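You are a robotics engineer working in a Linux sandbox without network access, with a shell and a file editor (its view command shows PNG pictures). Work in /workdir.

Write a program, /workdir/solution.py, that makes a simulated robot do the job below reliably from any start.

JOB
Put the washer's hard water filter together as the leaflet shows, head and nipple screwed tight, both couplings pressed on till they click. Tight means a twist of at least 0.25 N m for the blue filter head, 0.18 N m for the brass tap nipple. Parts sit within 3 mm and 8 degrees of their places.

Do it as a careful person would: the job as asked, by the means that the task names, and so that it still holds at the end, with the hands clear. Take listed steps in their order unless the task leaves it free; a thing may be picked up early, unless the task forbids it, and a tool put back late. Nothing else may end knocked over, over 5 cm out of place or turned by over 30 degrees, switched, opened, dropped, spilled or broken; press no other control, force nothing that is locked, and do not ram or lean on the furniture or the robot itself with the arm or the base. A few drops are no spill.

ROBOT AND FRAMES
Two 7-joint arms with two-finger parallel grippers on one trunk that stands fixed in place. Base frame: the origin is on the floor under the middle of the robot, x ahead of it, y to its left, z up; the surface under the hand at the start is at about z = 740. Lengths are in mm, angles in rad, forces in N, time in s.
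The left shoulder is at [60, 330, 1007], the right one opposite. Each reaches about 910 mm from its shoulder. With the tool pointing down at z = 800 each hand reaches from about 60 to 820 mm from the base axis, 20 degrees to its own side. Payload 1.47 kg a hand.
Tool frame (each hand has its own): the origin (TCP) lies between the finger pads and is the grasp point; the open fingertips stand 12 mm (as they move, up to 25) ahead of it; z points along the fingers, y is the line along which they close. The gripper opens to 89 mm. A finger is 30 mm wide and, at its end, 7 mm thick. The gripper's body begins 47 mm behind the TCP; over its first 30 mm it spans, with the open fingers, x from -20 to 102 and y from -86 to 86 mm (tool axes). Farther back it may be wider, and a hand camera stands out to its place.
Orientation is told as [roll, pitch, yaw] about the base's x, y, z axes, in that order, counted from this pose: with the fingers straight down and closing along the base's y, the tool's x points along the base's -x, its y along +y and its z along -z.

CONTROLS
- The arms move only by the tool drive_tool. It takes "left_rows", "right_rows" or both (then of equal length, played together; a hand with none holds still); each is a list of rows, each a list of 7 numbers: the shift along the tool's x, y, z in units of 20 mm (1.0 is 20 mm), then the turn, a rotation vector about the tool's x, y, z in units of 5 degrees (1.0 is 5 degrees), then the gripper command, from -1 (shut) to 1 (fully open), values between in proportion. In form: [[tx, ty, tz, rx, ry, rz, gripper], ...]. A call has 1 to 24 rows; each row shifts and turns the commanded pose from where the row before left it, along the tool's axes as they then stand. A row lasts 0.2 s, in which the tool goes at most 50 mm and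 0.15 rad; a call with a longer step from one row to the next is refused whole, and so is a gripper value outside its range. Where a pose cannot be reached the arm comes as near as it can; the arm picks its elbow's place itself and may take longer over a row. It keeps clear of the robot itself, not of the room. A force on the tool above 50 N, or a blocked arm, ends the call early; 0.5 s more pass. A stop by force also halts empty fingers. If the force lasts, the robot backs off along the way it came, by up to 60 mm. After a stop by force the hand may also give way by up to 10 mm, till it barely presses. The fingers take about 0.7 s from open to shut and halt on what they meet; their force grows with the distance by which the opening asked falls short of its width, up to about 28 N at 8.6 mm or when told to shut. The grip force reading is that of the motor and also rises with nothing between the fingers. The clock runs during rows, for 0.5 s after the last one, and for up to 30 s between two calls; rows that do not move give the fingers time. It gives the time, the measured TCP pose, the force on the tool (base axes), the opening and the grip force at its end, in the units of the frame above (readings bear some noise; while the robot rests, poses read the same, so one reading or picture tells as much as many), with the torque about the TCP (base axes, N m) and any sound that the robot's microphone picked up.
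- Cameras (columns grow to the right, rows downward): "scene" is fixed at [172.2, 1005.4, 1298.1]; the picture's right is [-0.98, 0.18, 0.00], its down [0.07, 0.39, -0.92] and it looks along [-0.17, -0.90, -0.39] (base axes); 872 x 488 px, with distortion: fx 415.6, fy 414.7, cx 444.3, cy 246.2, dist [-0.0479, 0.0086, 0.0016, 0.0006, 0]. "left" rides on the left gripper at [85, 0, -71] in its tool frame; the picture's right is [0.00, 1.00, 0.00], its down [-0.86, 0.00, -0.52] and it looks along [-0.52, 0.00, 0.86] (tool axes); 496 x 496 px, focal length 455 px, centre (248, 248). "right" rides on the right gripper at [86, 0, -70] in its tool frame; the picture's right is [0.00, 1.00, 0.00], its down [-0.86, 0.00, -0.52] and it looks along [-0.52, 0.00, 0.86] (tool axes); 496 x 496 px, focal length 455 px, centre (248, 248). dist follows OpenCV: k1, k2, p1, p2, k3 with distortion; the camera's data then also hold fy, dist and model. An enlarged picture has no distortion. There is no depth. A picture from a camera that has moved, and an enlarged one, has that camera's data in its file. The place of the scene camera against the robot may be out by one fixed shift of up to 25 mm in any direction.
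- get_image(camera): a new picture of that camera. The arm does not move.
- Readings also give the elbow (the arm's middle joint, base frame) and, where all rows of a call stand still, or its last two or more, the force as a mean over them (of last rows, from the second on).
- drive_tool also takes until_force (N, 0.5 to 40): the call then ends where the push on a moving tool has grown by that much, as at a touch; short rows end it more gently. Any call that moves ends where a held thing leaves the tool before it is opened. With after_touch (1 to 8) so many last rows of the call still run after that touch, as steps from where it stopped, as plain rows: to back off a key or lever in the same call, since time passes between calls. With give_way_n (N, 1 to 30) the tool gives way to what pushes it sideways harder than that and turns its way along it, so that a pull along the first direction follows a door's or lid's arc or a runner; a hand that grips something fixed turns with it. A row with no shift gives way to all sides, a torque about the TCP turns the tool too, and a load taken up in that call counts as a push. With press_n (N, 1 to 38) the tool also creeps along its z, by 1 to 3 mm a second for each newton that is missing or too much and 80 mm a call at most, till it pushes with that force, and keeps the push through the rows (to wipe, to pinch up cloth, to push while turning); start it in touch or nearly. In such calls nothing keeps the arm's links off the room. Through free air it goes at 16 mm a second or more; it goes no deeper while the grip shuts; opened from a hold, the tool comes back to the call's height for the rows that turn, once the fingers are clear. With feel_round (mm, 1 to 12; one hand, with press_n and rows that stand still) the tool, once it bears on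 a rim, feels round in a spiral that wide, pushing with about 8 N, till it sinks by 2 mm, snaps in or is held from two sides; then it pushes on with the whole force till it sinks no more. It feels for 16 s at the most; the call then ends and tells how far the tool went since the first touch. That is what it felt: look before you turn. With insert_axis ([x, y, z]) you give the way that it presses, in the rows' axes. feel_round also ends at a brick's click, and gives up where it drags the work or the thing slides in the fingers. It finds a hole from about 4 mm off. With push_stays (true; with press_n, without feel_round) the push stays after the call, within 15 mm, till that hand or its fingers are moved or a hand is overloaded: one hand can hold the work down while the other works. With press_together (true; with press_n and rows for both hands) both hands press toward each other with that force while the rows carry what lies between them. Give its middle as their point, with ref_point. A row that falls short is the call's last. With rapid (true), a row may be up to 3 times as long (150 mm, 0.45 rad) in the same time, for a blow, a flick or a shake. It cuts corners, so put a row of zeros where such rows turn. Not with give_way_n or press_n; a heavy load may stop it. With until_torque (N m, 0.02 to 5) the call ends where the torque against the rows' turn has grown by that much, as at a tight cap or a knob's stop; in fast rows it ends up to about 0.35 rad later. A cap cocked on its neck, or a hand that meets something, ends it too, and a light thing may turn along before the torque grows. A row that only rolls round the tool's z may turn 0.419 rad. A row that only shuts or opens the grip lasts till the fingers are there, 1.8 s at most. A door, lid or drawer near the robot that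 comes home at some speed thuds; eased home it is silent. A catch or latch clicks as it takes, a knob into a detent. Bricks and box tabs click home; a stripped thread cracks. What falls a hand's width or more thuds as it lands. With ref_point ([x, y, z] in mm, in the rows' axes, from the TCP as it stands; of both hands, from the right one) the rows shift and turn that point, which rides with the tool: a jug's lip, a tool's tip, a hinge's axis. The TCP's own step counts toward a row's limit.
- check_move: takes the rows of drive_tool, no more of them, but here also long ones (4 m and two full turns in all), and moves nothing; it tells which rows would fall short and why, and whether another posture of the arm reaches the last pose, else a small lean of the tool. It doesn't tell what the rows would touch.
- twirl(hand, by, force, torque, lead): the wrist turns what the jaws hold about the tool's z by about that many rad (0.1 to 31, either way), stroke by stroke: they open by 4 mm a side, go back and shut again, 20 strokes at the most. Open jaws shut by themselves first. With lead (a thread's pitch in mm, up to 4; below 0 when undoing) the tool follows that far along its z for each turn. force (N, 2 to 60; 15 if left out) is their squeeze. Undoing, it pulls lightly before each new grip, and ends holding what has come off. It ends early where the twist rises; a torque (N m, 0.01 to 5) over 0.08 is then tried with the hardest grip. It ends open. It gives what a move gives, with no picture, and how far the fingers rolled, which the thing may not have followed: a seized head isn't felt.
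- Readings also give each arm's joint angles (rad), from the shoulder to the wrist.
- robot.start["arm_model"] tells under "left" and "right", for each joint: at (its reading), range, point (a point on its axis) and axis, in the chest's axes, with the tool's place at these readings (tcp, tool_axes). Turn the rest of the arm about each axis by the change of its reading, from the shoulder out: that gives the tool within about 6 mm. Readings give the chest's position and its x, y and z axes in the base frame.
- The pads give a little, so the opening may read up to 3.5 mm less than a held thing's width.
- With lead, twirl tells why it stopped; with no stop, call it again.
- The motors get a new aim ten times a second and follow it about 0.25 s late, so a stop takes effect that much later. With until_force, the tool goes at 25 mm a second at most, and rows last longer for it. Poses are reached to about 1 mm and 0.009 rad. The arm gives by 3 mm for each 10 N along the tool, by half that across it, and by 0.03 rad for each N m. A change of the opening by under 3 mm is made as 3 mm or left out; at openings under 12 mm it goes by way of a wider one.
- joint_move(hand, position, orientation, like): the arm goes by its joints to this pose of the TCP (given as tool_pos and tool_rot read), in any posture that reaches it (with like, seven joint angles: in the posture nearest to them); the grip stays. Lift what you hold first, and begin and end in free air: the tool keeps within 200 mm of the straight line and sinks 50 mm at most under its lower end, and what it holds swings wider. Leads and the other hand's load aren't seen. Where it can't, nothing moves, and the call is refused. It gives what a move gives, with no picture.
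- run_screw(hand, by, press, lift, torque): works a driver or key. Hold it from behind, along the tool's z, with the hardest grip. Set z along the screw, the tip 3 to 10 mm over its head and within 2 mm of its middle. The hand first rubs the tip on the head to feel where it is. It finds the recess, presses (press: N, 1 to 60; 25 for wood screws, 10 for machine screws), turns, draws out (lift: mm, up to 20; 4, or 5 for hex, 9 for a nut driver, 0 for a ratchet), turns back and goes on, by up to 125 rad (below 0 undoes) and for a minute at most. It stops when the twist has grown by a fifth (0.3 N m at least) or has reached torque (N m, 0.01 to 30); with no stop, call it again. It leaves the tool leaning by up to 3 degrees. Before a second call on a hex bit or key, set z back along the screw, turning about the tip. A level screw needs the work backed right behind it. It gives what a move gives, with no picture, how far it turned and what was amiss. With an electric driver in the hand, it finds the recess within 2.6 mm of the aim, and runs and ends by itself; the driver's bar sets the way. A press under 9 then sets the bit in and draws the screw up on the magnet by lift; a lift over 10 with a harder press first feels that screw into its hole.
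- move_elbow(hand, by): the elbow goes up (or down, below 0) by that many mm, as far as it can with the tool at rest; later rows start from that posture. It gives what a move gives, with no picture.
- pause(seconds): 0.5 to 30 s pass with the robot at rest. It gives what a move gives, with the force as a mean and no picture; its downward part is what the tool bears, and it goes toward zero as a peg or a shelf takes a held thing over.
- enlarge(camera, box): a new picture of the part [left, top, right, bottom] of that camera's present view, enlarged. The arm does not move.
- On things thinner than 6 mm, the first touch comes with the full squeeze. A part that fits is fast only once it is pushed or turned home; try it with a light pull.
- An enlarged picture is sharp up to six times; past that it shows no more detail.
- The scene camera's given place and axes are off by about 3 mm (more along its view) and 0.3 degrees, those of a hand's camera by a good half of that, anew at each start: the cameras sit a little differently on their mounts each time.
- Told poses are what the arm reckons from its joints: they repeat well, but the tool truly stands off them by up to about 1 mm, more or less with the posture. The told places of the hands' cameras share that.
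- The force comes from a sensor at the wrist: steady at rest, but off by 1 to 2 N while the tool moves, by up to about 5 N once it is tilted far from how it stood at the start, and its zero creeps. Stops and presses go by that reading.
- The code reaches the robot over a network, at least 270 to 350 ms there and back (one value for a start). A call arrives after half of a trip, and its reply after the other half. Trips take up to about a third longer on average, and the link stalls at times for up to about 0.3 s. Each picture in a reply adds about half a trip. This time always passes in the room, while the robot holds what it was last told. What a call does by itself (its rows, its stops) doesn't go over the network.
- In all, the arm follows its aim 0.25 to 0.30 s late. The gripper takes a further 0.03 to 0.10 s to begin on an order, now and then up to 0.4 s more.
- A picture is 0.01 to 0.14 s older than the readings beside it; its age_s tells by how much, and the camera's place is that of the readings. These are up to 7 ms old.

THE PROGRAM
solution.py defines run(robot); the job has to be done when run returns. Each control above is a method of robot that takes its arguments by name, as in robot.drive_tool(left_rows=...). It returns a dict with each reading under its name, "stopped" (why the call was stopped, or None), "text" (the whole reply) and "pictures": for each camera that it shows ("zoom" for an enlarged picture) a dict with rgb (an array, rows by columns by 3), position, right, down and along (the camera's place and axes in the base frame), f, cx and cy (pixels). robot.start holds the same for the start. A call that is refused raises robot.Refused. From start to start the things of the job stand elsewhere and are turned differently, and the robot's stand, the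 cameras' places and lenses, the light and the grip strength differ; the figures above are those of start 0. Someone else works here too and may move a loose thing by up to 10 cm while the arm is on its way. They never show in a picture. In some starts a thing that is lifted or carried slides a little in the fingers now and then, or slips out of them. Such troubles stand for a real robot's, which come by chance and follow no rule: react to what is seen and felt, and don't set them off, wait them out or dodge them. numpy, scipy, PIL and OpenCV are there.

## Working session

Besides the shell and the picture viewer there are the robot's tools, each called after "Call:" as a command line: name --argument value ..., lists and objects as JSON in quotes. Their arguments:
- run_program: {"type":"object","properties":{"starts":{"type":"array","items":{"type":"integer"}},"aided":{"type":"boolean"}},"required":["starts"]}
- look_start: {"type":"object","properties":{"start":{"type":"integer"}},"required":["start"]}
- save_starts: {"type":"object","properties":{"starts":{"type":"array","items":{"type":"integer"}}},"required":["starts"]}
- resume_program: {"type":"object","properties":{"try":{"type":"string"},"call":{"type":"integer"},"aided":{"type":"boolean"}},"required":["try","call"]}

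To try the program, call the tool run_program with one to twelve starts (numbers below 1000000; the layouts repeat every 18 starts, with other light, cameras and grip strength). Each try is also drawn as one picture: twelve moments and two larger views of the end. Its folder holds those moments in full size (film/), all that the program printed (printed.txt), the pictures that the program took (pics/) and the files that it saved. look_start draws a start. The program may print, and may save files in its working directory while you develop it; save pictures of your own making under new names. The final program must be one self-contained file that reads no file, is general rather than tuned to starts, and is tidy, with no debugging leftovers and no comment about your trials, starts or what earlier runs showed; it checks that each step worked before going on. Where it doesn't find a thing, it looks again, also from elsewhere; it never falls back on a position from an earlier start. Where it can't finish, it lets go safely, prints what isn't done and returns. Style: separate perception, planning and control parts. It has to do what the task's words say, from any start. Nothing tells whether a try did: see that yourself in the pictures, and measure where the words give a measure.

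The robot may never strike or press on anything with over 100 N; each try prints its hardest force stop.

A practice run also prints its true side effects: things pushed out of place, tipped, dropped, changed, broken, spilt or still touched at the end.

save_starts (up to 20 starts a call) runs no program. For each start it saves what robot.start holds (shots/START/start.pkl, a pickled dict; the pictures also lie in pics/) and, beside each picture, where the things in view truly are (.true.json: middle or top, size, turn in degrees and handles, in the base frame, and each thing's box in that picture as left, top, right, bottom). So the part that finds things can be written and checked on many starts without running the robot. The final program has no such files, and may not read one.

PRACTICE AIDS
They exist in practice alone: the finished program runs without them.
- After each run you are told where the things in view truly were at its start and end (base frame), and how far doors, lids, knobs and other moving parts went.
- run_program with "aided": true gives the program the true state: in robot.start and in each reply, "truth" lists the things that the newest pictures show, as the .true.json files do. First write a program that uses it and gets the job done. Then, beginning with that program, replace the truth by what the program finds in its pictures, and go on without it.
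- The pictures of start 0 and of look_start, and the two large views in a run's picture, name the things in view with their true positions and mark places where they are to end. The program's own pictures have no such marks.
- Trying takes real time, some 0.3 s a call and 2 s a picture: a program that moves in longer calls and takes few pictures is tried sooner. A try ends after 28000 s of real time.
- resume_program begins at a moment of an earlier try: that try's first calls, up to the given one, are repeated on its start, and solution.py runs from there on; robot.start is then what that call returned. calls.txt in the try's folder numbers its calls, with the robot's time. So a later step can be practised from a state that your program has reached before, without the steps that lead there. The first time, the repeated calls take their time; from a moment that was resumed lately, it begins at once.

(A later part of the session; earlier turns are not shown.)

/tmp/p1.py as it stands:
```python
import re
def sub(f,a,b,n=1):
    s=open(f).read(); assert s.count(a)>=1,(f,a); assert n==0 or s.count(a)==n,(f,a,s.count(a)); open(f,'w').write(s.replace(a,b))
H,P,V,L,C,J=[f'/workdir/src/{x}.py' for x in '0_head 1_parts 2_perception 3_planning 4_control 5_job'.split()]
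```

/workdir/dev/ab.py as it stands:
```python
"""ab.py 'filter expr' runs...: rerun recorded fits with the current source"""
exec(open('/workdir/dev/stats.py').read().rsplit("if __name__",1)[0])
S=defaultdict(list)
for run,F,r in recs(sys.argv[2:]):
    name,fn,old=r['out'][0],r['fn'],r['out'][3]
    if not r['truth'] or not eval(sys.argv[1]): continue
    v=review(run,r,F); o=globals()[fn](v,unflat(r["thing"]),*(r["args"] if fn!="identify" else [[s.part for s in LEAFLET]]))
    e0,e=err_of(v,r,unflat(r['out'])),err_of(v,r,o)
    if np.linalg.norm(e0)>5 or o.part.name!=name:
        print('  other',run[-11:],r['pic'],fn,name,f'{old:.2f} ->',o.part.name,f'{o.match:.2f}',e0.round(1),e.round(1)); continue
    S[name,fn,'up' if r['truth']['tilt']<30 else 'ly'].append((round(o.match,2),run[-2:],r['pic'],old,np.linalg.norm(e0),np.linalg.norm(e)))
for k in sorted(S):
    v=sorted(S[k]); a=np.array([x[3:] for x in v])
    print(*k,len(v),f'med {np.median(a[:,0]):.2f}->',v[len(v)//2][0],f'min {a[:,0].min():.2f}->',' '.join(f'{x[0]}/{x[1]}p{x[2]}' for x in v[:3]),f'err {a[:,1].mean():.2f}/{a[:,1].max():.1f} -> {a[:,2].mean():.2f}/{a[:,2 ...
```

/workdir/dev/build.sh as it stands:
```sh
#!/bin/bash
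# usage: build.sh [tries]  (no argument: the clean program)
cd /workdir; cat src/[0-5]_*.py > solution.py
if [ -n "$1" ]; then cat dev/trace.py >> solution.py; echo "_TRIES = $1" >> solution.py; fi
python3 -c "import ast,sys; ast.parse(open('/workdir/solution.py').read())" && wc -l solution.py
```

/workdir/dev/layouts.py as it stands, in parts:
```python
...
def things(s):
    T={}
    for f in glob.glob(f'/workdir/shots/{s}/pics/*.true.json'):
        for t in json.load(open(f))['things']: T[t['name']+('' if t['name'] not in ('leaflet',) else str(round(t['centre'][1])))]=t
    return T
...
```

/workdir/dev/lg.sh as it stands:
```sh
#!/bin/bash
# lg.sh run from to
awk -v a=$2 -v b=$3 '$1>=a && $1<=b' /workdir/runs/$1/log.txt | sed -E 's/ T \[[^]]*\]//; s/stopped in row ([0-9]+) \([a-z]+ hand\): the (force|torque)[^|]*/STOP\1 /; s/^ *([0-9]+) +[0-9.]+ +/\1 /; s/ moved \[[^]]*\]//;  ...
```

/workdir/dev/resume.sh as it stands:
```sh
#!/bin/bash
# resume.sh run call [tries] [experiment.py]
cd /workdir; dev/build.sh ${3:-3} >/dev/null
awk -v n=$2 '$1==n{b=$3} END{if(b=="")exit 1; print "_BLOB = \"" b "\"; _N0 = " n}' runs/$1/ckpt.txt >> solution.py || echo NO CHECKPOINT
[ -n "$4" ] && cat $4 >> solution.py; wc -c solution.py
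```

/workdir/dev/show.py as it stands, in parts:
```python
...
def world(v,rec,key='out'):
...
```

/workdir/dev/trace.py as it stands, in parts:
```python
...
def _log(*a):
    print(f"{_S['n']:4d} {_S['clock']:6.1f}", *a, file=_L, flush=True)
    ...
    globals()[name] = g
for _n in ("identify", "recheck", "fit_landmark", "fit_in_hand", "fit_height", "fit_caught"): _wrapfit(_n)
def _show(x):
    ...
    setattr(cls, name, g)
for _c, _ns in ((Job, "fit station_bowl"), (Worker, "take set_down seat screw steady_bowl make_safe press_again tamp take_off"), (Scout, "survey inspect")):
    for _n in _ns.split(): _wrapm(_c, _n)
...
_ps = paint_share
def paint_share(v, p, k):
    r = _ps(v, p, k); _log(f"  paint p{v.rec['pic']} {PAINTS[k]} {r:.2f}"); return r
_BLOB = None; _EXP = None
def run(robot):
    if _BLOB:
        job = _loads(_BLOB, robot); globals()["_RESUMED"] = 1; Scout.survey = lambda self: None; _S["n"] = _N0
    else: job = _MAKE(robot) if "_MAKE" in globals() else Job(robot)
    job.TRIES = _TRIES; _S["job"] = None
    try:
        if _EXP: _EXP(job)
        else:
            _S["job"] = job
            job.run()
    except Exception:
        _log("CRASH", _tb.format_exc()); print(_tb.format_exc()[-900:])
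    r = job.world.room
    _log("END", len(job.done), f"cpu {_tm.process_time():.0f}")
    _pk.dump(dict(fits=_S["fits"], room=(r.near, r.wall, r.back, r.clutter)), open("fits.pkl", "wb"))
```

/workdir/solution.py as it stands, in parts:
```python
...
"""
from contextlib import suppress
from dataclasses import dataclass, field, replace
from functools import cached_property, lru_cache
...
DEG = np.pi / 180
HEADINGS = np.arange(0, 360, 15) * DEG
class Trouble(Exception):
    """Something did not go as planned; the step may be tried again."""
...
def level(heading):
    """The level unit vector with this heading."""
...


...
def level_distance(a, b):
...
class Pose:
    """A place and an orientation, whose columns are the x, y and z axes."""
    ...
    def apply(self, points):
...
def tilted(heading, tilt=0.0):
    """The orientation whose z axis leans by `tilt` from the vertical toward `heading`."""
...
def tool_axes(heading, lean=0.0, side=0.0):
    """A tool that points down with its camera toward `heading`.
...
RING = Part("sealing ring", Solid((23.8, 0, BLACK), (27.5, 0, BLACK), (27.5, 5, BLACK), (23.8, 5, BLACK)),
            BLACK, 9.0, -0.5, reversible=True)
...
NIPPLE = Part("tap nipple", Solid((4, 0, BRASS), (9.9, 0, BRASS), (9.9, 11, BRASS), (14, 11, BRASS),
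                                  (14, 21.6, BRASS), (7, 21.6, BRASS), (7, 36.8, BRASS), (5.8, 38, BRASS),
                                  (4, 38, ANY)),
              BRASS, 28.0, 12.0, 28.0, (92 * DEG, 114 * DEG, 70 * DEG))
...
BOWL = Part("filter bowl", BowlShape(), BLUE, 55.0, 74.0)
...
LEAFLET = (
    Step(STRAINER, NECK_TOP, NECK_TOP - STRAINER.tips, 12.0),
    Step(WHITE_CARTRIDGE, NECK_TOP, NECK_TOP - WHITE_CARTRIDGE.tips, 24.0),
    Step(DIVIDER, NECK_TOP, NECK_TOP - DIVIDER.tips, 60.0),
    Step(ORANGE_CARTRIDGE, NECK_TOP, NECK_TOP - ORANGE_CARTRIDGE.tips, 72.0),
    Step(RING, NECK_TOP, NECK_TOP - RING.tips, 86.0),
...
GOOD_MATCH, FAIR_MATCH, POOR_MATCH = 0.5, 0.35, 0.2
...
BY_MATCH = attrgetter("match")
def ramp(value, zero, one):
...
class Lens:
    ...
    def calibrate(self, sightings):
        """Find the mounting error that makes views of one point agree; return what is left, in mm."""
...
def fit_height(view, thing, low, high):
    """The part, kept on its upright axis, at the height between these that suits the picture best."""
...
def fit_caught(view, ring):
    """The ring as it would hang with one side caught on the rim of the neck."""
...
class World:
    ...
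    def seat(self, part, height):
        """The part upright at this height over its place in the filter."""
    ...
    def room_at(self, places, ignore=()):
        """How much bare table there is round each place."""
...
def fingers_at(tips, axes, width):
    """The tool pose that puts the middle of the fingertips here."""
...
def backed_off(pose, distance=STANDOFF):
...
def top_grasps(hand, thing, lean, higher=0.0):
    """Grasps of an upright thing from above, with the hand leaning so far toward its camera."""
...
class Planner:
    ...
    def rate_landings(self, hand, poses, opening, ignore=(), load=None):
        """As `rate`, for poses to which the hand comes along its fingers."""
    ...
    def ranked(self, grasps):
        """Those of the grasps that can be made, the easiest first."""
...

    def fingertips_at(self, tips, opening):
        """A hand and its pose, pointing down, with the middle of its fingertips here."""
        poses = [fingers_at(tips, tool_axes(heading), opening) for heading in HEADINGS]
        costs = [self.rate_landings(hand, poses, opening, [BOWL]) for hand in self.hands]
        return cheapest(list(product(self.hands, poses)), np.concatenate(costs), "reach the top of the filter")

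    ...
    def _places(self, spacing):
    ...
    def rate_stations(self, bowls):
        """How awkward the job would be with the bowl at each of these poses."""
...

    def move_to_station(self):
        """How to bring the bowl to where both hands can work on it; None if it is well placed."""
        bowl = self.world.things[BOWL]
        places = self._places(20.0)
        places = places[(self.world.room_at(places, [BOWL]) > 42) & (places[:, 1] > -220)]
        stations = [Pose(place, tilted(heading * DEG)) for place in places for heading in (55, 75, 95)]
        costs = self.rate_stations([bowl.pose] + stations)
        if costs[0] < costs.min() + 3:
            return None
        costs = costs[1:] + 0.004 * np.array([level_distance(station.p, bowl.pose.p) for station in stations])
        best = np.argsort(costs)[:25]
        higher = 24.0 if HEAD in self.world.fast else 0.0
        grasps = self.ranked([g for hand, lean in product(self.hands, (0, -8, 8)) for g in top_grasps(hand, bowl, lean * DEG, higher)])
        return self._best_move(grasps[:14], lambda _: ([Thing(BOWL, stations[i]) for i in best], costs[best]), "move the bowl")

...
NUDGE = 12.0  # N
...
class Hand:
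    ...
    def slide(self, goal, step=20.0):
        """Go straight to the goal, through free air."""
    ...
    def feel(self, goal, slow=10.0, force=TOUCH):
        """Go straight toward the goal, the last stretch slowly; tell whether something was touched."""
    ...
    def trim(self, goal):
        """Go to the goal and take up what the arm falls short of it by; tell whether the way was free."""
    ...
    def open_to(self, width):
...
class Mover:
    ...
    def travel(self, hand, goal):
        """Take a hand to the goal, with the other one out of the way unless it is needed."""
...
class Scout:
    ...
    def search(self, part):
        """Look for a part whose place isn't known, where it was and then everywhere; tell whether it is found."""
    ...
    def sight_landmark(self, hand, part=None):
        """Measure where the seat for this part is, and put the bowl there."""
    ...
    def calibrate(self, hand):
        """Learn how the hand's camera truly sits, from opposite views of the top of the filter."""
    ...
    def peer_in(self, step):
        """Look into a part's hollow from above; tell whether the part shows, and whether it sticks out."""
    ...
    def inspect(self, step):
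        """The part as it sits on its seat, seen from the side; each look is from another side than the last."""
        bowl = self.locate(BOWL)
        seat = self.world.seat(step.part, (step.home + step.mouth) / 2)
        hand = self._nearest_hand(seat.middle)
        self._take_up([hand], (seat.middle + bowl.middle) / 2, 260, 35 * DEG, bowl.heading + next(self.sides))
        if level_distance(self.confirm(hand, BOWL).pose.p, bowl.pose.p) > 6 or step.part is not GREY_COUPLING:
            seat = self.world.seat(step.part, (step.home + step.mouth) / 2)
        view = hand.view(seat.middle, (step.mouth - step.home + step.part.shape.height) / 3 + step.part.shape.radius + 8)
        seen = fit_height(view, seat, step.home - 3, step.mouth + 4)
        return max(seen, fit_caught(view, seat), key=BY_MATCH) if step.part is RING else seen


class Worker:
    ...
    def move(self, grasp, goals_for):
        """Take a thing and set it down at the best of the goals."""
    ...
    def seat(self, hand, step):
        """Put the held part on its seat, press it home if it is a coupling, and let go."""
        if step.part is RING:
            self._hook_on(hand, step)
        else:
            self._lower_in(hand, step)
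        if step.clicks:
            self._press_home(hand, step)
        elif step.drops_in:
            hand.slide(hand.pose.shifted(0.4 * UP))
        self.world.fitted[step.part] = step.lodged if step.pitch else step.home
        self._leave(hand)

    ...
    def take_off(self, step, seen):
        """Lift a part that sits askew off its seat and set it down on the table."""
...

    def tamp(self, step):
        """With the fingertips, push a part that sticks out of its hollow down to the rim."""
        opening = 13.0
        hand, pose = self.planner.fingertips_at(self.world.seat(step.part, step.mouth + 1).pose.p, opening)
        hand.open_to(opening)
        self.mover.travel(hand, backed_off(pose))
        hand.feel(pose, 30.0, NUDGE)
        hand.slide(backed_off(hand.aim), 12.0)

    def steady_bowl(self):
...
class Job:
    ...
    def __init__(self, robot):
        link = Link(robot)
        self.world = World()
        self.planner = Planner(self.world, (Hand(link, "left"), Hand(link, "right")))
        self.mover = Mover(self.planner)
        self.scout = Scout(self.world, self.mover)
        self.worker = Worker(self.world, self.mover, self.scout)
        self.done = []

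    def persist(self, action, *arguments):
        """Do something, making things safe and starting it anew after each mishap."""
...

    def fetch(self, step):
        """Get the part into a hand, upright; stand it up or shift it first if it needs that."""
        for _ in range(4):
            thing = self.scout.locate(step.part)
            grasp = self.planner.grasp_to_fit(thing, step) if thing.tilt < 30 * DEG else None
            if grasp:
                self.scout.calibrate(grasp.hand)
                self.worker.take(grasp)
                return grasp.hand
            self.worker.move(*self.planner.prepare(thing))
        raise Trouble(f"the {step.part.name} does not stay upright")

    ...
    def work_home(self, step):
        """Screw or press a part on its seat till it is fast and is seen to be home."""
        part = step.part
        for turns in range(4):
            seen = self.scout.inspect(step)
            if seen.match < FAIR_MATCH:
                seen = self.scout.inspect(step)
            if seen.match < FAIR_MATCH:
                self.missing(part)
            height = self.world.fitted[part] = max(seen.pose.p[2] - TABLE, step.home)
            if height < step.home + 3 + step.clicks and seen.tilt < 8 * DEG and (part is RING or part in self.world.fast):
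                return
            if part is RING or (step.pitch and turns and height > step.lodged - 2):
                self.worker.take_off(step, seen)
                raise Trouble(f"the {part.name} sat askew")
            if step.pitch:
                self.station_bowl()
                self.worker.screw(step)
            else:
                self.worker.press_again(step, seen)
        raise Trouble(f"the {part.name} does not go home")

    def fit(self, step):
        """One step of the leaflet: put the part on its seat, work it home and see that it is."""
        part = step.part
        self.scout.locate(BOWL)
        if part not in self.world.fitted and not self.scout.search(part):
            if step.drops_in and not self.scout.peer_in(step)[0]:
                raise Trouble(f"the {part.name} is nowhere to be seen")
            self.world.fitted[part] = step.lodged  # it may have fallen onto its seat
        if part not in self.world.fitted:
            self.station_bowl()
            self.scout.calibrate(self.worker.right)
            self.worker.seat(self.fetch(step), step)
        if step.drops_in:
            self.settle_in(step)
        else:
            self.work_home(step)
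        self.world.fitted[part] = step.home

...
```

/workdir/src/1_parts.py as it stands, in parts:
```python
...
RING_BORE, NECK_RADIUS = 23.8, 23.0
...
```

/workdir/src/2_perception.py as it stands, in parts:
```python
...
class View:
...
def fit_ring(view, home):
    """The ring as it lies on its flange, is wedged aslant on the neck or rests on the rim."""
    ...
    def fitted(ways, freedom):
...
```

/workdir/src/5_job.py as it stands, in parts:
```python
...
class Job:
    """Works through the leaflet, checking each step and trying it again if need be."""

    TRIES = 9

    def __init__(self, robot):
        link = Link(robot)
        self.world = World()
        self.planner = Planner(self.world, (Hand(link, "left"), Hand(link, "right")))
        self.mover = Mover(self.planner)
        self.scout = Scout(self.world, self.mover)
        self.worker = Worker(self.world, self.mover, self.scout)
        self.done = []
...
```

```bash
cd /workdir; cat > /tmp/e1.py <<'EOF'
exec(open('/tmp/p1.py').read())
sub(C,'''        seen = fit_height(view, seat, step.home - 3, step.mouth + 4)
        return max(seen, fit_caught(view, seat), key=BY_MATCH) if step.part is RING else seen
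''','''        if step.part is RING:
            return fit_ring(view, self.world.seat(RING, step.home))
        return fit_height(view, seat, step.home - 3, step.mouth + 4)
''')
sub(C,'''    def tamp(self, step):
        """With the fingertips, push a part that sticks out of its hollow down to the rim."""
        opening = 13.0
        hand, pose = self.planner.fingertips_at(self.world.seat(step.part, step.mouth + 1).pose.p, opening)
        hand.open_to(opening)
        self.mover.travel(hand, backed_off(pose))
        hand.feel(pose, 30.0, NUDGE)
        hand.slide(backed_off(hand.aim), 12.0)
''','''    def _push_down(self, part, height, opening, along=np.zeros(3)):
        """Push on the top of the filter with both fingertips, down to this height."""
        hand, pose = self.planner.fingertips_at(self.world.seat(part, height).pose.p, opening, along)
        self.scout.calibrate(hand)
        hand.open_to(opening)
        self.mover.travel(hand, backed_off(pose))
        with suppress(Hidden):
            self.scout.sight_landmark(hand)
        pose = fingers_at(self.world.seat(part, height).pose.p, pose.R, opening)
        if hand.trim(backed_off(pose, 30.0)):
            hand.feel(backed_off(hand.aim, -30.0), 99.0, NUDGE)
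        hand.slide(backed_off(hand.aim), 12.0)

    def tamp(self, step):
        """Push a part that sticks out of its hollow down to the rim."""
        self._push_down(step.part, step.mouth + 1, 13.0)

    def smooth_down(self, step, ring):
        """With a finger on either side of the neck, push a ring that is wedged aslant down to its flange."""
        self._push_down(RING, step.home + RING.shape.height + 1, 2 * NECK_RADIUS + 3, level(ring.heading))
''')
sub(L,'''    def fingertips_at(self, tips, opening):
        """A hand and its pose, pointing down, with the middle of its fingertips here."""
        poses = [fingers_at(tips, tool_axes(heading), opening) for heading in HEADINGS]
        costs = [self.rate_landings(hand, poses, opening, [BOWL]) for hand in self.hands]
''','''    def fingertips_at(self, tips, opening, along):
        """A hand and its pose, pointing down, with the middle of its fingertips here and their line nearly this way."""
        poses = [fingers_at(tips, tool_axes(heading), opening) for heading in HEADINGS]
        askew = np.array([10 * abs(pose.R[:, 0] @ along) for pose in poses])
        costs = [self.rate_landings(hand, poses, opening, [BOWL]) + askew for hand in self.hands]
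''')
sub(L,'''    def move_to_station(self):
        """How to bring the bowl to where both hands can work on it; None if it is well placed."""
        bowl = self.world.things[BOWL]
        places = self._places(20.0)
        places = places[(self.world.room_at(places, [BOWL]) > 42) & (places[:, 1] > -220)]
        stations = [Pose(place, tilted(heading * DEG)) for place in places for heading in (55, 75, 95)]
        costs = self.rate_stations([bowl.pose] + stations)
        if costs[0] < costs.min() + 3:
            return None
''','''    def move_to_station(self, elsewhere=False):
        """How to bring the bowl to where both hands can work on it; None if it is well placed and may stay."""
        bowl = self.world.things[BOWL]
        places = self._places(20.0)
        places = places[(self.world.room_at(places, [BOWL]) > 42) & (places[:, 1] > -220)]
        stations = [Pose(place, tilted(heading * DEG)) for place in places for heading in (55, 75, 95)]
        costs = self.rate_stations([bowl.pose] + stations)
        if elsewhere:
            costs[1:] += [20 * ramp(level_distance(station.p, bowl.pose.p), 170, 100) for station in stations]
        elif costs[0] < costs.min() + 3:
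            return None
''')
sub(L,'''        grasps = self.ranked([g for hand, lean in product(self.hands, (0, -8, 8)) for g in top_grasps(hand, bowl, lean * DEG, higher)])
''','''        leans = (40, 50) if NIPPLE in self.world.fitted else (0, -8, 8)
        grasps = self.ranked([g for hand, lean in product(self.hands, leans) for g in top_grasps(hand, bowl, lean * DEG, higher)])
''')
sub(J,'''        self.done = []
''','''        self.done = []
        self.fetches = Counter()
''')
sub(H,"from contextlib import suppress\n","from collections import Counter\nfrom contextlib import suppress\n")
sub(J,'''    def fetch(self, step):
''','''    def make_room(self, part):
        """Take the bowl away from a part that may lie against it."""
        bowl, thing = self.world.things[BOWL], self.world.things.get(part)
        if thing is None or level_distance(thing.middle, bowl.pose.apply([20, 0, 0])) < 110:
            self.worker.move(*self.planner.move_to_station(elsewhere=True))
            self.world.station = self.world.things[BOWL].pose.p
            self.world.last_seen[part] = bowl.pose.apply([20, 0, 0])

    def find(self, step):
        """Make sure that the part is known to be on the table, or on its seat, where it may have fallen."""
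        part = step.part
        self.fetches[part] += 1
        if self.fetches[part] % 3 == 0:
            self.make_room(part)
        if not self.scout.search(part):
            if not (self.scout.peer_in(step)[0] if step.drops_in else self.scout.inspect(step).match > FAIR_MATCH):
                raise Trouble(f"the {part.name} is nowhere to be seen")
            self.world.fitted[part] = step.lodged

    def fetch(self, step):
''')
sub(J,'''        if part not in self.world.fitted and not self.scout.search(part):
            if step.drops_in and not self.scout.peer_in(step)[0]:
                raise Trouble(f"the {part.name} is nowhere to be seen")
            self.world.fitted[part] = step.lodged  # it may have fallen onto its seat
''','''        if part not in self.world.fitted:
            self.find(step)
''')
sub(J,'''            if part is RING or (step.pitch and turns and height > step.lodged - 2):
                self.worker.take_off(step, seen)
                raise Trouble(f"the {part.name} sat askew")
            if step.pitch:
''','''            if turns and (part is RING or step.pitch and height > step.lodged - 2):
                self.worker.take_off(step, seen)
                raise Trouble(f"the {part.name} sat askew")
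            if part is RING:
                self.worker.smooth_down(step, seen)
            elif step.pitch:
''')
T='/workdir/dev/trace.py'
sub(T,'"fit_height", "fit_caught")','"fit_height", "fit_ring")')
sub(T,'(Job, "fit station_bowl")','(Job, "fit station_bowl make_room")')
sub(T,'press_again tamp take_off','press_again tamp smooth_down take_off')
sub(T,'''Scout.survey = lambda self: None; _S["n"] = _N0''','''Scout.survey = lambda self: None; _S["n"] = _N0; job.__dict__.setdefault("fetches", Counter())''')
sub(T,'''def paint_share(v, p, k):
    r = _ps(v, p, k); _log(''','''def paint_share(v, p, k):
    r = _ps(v, p, k); _S["depth"] or _log(''')
EOF
python3 /tmp/e1.py; cut -d' ' -f1,2 runs/031_start106/ckpt.txt | tr '\n' ';'; echo; cut -d' ' -f1,2 runs/031_start103/ckpt.txt | tr '\n' ';'; dev/resume.sh 031_start106 173 3; cat >> solution.py <<'EOF'
def _EXP(job):
    job.persist(job.fit, LEAFLET[4])
EOF
```

```text
30 fit;70 seat;84 fit;93 seat;108 fit;117 seat;131 fit;138 seat;152 fit;160 seat;173 fit;185 fit;196 fit;207 fit;211 fit;218 seat;231 screw;258 fit;266 seat;281 fit;316 seat;329 screw;357 fit;379 seat;395 fit;409 fit;431 seat;
26 fit;65 seat;79 fit;87 seat;102 fit;109 seat;123 fit;130 seat;144 fit;152 seat;175 fit;188 fit;208 fit;214 seat;220 fit;262 fit;270 fit;308 fit;320 fit;123030 solution.py
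```

Call:
resume_program --try "031_start106" --call 173 --aided true

```text
start 106: the program ran to its end; ended at 354 s after 3 calls; force stops 0; side effects: none; picture: runs/032_start106/film.png
truly, at the start (base frame, mm): clear filter bowl middle [569.0, -373.0, 791.0], turned -110.0 degrees; steel strainer middle [374.0, -199.0, 746.0], turned 130.0 degrees; white pleated cartridge middle [378.0, 74.0, 758.0], turned -22.0 degrees; green divider middle [295.0, -79.0, 746.0], turned -161.0 degrees; orange descaler cartridge middle [486.0, -158.0, 753.0], turned -66.0 degrees; black sealing ring middle [480.0, 33.0, 755.0], turned -94.0 degrees; red screen washer middle [356.0, -317.0, 747.0], turned -84.0 degrees; blue filter head middle [421.0, -69.0, 755.0], turned 68.0 degrees; brass tap nipple middle [282.0, -387.0, 754.0], turned -13.0 degrees; yellow hose coupling middle [440.0, -272.0, 752.0], turned -65.0 degrees; grey hose coupling middle [528.0, -52.0, 752.0], turned -144.0 degrees; wooden ring rest middle [480.0, 33.0, 746.0], turned -94.0 degrees
truly, at the end (base frame, mm): clear filter bowl middle [348.0, 199.0, 791.0], turned 76.0 degrees; steel strainer middle [344.0, 180.0, 758.0], turned 79.0 degrees; white pleated cartridge middle [344.0, 180.0, 782.0], turned -24.0 degrees; green divider middle [343.0, 180.0, 806.0], turned -157.0 degrees; orange descaler cartridge middle [344.0, 180.0, 825.0], turned -67.0 degrees; black sealing ring middle [344.0, 180.0, 828.0], turned -107.0 degrees; blue filter head middle [421.0, -69.0, 755.0], turned 68.0 degrees; brass tap nipple middle [282.0, -387.0, 754.0], turned -13.0 degrees; yellow hose coupling middle [440.0, -272.0, 752.0], turned -65.0 degrees; grey hose coupling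 middle [528.0, -52.0, 752.0], turned -144.0 degrees; wooden ring rest middle [481.0, 34.0, 746.0], turned -94.0 degrees; white guide roller middle [540.0, 520.0, 748.0], turned -90.0 degrees; white guide roller middle [540.0, 470.0, 748.0], turned -90.0 degrees; white guide roller middle [540.0, 420.0, 748.0], turned -90.0 degrees
```

```bash
cd /workdir; W=190 dev/lg.sh 032_start106 170 200; dev/resume.sh 031_start103 175 3; cat >> solution.py <<'EOF'
def _EXP(job):
    job.persist(job.fit, LEAFLET[4])
EOF
```

```text
173 FIT sealing ring
173 INSPECT sealing ring
174 R joint [234.2, 163.3, 933.3] h-170 l24 dq0.04 F [0.5, -0.4, 0.5] o 88.7 
175 recheck p1 filter bowl m0.63 at [343.9 180.1 791. ] tilt 0.0 h76 err [0.7 0.5 0. ] true tilt 0 yaw 76.0
176 fit_ring p2 sealing ring m0.48 at [345. 180.3 827.4] tilt 0.2 h0 err [ 1. 0.3 -0.6] true tilt 0
176 END 4 cpu 2
123050 solution.py
```

Call:
resume_program --try "031_start103" --call 175 --aided true

```text
start 103: the program ran to its end; ended at 367 s after 15 calls; force stops 0; side effects: none; picture: runs/033_start103/film.png
truly, at the start (base frame, mm): clear filter bowl middle [562.0, -154.0, 791.0], turned 52.0 degrees; steel strainer middle [626.0, 74.0, 746.0], turned 143.0 degrees; white pleated cartridge middle [524.0, 90.0, 758.0], turned -138.0 degrees; green divider middle [354.0, 16.0, 746.0], turned 86.0 degrees; orange descaler cartridge middle [349.0, -229.0, 753.0], turned 37.0 degrees; black sealing ring middle [554.0, -28.0, 755.0], turned -115.0 degrees; red screen washer middle [564.0, -266.0, 747.0], turned 65.0 degrees; blue filter head middle [396.0, -52.0, 755.0], turned -176.0 degrees; brass tap nipple middle [480.0, -402.0, 754.0], turned 15.0 degrees; yellow hose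 coupling middle [685.0, -410.0, 752.0], turned 24.0 degrees; grey hose coupling middle [580.0, -358.0, 752.0], turned -119.0 degrees; wooden ring rest middle [554.0, -28.0, 746.0], turned -115.0 degrees; leaflet middle [797.0, -148.0, 873.0], turned -87.0 degrees; white guide roller middle [590.0, 370.0, 748.0], turned -90.0 degrees
truly, at the end (base frame, mm): clear filter bowl middle [415.0, 142.0, 791.0], turned 64.0 degrees; steel strainer middle [407.0, 123.0, 758.0], turned 142.0 degrees; white pleated cartridge middle [407.0, 123.0, 782.0], turned -150.0 degrees; green divider middle [407.0, 123.0, 806.0], turned 84.0 degrees; orange descaler cartridge middle [406.0, 124.0, 825.0], turned 24.0 degrees; black sealing ring middle [407.0, 123.0, 828.0], turned -118.0 degrees; blue filter head middle [396.0, -52.0, 755.0], turned -176.0 degrees; brass tap nipple middle [480.0, -402.0, 754.0], turned 15.0 degrees; grey hose coupling middle [580.0, -358.0, 752.0], turned -119.0 degrees; white guide roller middle [590.0, 370.0, 748.0], turned -90.0 degrees; white guide roller middle [590.0, 420.0, 748.0], turned -90.0 degrees; wooden ring rest middle [552.0, -27.0, 746.0], turned -112.0 degrees; white guide roller middle [590.0, 470.0, 748.0], turned -90.0 degrees; black spacer middle [645.0, 415.0, 749.0], turned -90.0 degrees; wing nut middle [702.0, 385.0, 750.0], turned -75.0 degrees; black spacer middle [645.0, 470.0, 749.0], turned -90.0 degrees
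```

```bash
cd /workdir; W=190 dev/lg.sh 033_start103 170 200; dev/resume.sh 031_start103 220 6; cat >> solution.py <<'EOF'
def _EXP(job):
    job.fetches[RING] = 1
    job.persist(job.fit, LEAFLET[4])
EOF
```

```text
175 FIT sealing ring
175 INSPECT sealing ring
176 L rows1 g89 [419.0, 98.6, 929.8] h-150 l0 F [0.0, 0.3, -0.1] o 88.7 
177 L joint [302.5, 98.5, 933.2] h-170 l24 dq0.01 F [-0.4, 0.4, 0.0] o 88.7 
178 recheck p1 filter bowl m0.66 at [408.9 122. 791. ] tilt 0.0 h65 err [-0.7 0.1 0. ] true tilt 0 yaw 65.0
179 fit_ring p2 sealing ring m0.76 at [409.4 122.5 837.6] tilt 14.9 h120 err [0.4 0.5 0.6] true tilt 15
179 SMOOTH_DOWN sealing ring sealing ring@[409.4 122.5 837.6] t15 h120
180 L rows1 g49 [302.4, 98.3, 933.3] h-170 l24 F [0.0, 0.1, -0.1] o 48.7 
181 L joint [408.2, 122.3, 929.0] h-150 l0 dq0.01 F [0.0, 0.3, -0.1] o 48.7 
182 fit_landmark p3 rod m0.68 at [409.3 121.8 840.3] tilt 0.0 h65 err [-0.2 -0.1 0. ] true tilt 0 yaw 65.0
183 L rows5 g49 f6 [409.8, 121.9, 885.0] h-150 l0 F [0.3, 0.4, -0.2] o 48.7 
184 L rows1 g49 [409.6, 121.9, 885.0] h-150 l0 F [0.2, 0.3, -0.1] o 48.7 
185 L rows24 g49 f12 [409.3, 121.9, 856.0] h-150 l0 F [0.8, -0.3, 0.9] o 49.3 
186 L rows7 g49 [409.2, 121.6, 931.1] h-150 l0 F [0.2, 0.3, -0.3] o 48.7 
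186 INSPECT sealing ring
187 L rows1 g89 [409.1, 121.6, 930.9] h-150 l0 F [0.3, 0.2, -0.1] o 88.7 
188 L joint [391.0, 226.4, 933.6] h100 l24 dq0.03 F [0.3, 0.3, 0.0] o 88.7 
189 recheck p4 filter bowl m0.61 at [406.6 123.3 791. ] tilt 0.0 h65 err [ 0.4 -0.7 0. ] true tilt 0 yaw 64.0
190 fit_ring p5 sealing ring m0.50 at [406.5 123.2 828.3] tilt 0.2 h-0 err [-0.5 0.2 0.3] true tilt 0
190 END 4 cpu 3
123250 solution.py
```

Call:
resume_program --try "031_start103" --call 220 --aided true

```text
start 103: the program ran to its end; ended at 584 s after 70 calls; force stops 0; side effects: none; picture: runs/034_start103/film.png
truly, at the start (base frame, mm): clear filter bowl middle [562.0, -154.0, 791.0], turned 52.0 degrees; steel strainer middle [626.0, 74.0, 746.0], turned 143.0 degrees; white pleated cartridge middle [524.0, 90.0, 758.0], turned -138.0 degrees; green divider middle [354.0, 16.0, 746.0], turned 86.0 degrees; orange descaler cartridge middle [349.0, -229.0, 753.0], turned 37.0 degrees; black sealing ring middle [554.0, -28.0, 755.0], turned -115.0 degrees; red screen washer middle [564.0, -266.0, 747.0], turned 65.0 degrees; blue filter head middle [396.0, -52.0, 755.0], turned -176.0 degrees; brass tap nipple middle [480.0, -402.0, 754.0], turned 15.0 degrees; yellow hose coupling middle [685.0, -410.0, 752.0], turned 24.0 degrees; grey hose coupling middle [580.0, -358.0, 752.0], turned -119.0 degrees; wooden ring rest middle [554.0, -28.0, 746.0], turned -115.0 degrees; leaflet middle [797.0, -148.0, 873.0], turned -87.0 degrees; white guide roller middle [590.0, 370.0, 748.0], turned -90.0 degrees
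truly, at the end (base frame, mm): clear filter bowl middle [390.0, -185.0, 791.0], turned 58.0 degrees; steel strainer middle [380.0, -202.0, 758.0], turned 135.0 degrees; white pleated cartridge middle [380.0, -202.0, 782.0], turned -157.0 degrees; green divider middle [380.0, -202.0, 806.0], turned 76.0 degrees; orange descaler cartridge middle [380.0, -202.0, 825.0], turned 16.0 degrees; black sealing ring middle [379.0, -203.0, 828.0], turned -51.0 degrees; red screen washer middle [564.0, -266.0, 747.0], turned 65.0 degrees; blue filter head middle [396.0, -52.0, 755.0], turned -176.0 degrees; brass tap nipple middle [480.0, -402.0, 754.0], turned 15.0 degrees; yellow hose coupling middle [685.0, -410.0, 752.0], turned 24.0 degrees; grey hose coupling middle [580.0, -358.0, 752.0], turned -119.0 degrees; wooden ring rest middle [552.0, -27.0, 746.0], turned -112.0 degrees
Trying again: the sealing ring is nowhere to be seen.
```

```bash
cd /workdir; cat > /tmp/e1.py <<'EOF'
exec(open('/tmp/p1.py').read())
sub(J,'''            self.worker.move(*self.planner.move_to_station(elsewhere=True))
            self.world.station = self.world.things[BOWL].pose.p
''','''            self.worker.move(*self.planner.move_to_station(elsewhere=True))
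''')
sub(J,"    TRIES = 9\n","    TRIES = 12\n")
EOF
python3 /tmp/e1.py; python3 dev/fake.py "range(0,18,5)" 2>&1 | tail -5; dev/build.sh 12
```

```text
    return fit_ring(view, self.world.seat(RING, step.home))
  File "/workdir/src/2_perception.py", line 420, in fit_ring
    across = unit(np.cross(UP, view.eye - home.middle))
                               ^^^^^^^^
AttributeError: 'NoneType' object has no attribute 'eye'
2321 solution.py
```

```bash
cd /workdir; grep -n "fit_caught\|fit_height" dev/fake.py dev/ab.py
```

```text
dev/fake.py:57:    globals()['fit_height']=lambda v,t,lo,hi:replace(W.seat(t.part,W.fitted[t.part]),match=1.); globals()['fit_caught']=lambda v,t:t
```

```bash
cd /workdir; sed -i "s/globals()\['fit_caught'\]=lambda v,t:t/globals()['fit_ring']=lambda v,t:replace(t,match=1.)/" dev/fake.py; python3 dev/fake.py "range(0,18,5)" 2>&1 | tail -5 | cut -c1-200; dev/build.sh 12
```

```text
0 OK  14s jm86 st[500.  40.]75 bowl:r0/5 stee:l0/0 whit:r0/4 gree:l6/6 oran:r0/2 seal:l0/0 head:r0/0 scre:r0/1 tap:r35/4 tap:r0/2 yell:r30/4 yell:r0/3 grey:r45/16 grey:r12/14 
5 OK  8s jm87 st[520.  20.]75 bowl:r0/7 stee:l0/0 whit:l0/2 gree:l0/1 oran:l0/0 seal:r10/8 head:r0/1 scre:r0/4 tap:r30/3 tap:r0/0 yell:r10/3 yell:r30/4 yell:r0/0 grey:r55/12 grey:r12/14 
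10 OK  10s jm99 st[ 440. -140.]75 bowl:l0/9 stee:r0/0 whit:l0/1 gree:l0/2 oran:l0/0 seal:r0/0 head:r0/0 scre:r0/0 tap:r20/5 tap:r30/2 tap:r0/0 yell:r30/5 yell:r0/0 grey:r21/13 grey:r30/3 grey:r12/11 
15 OK  15s jm81 st[440.  80.]75 bowl:r0/4 stee:l0/1 whit:l0/1 gree:l0/2 oran:r0/0 seal:l0/0 head:l0/1 scre:r0/3 tap:r30/2 tap:r0/1 yell:r25/6 yell:r0/1 grey:r60/7 grey:r12/13 
2321 solution.py
```

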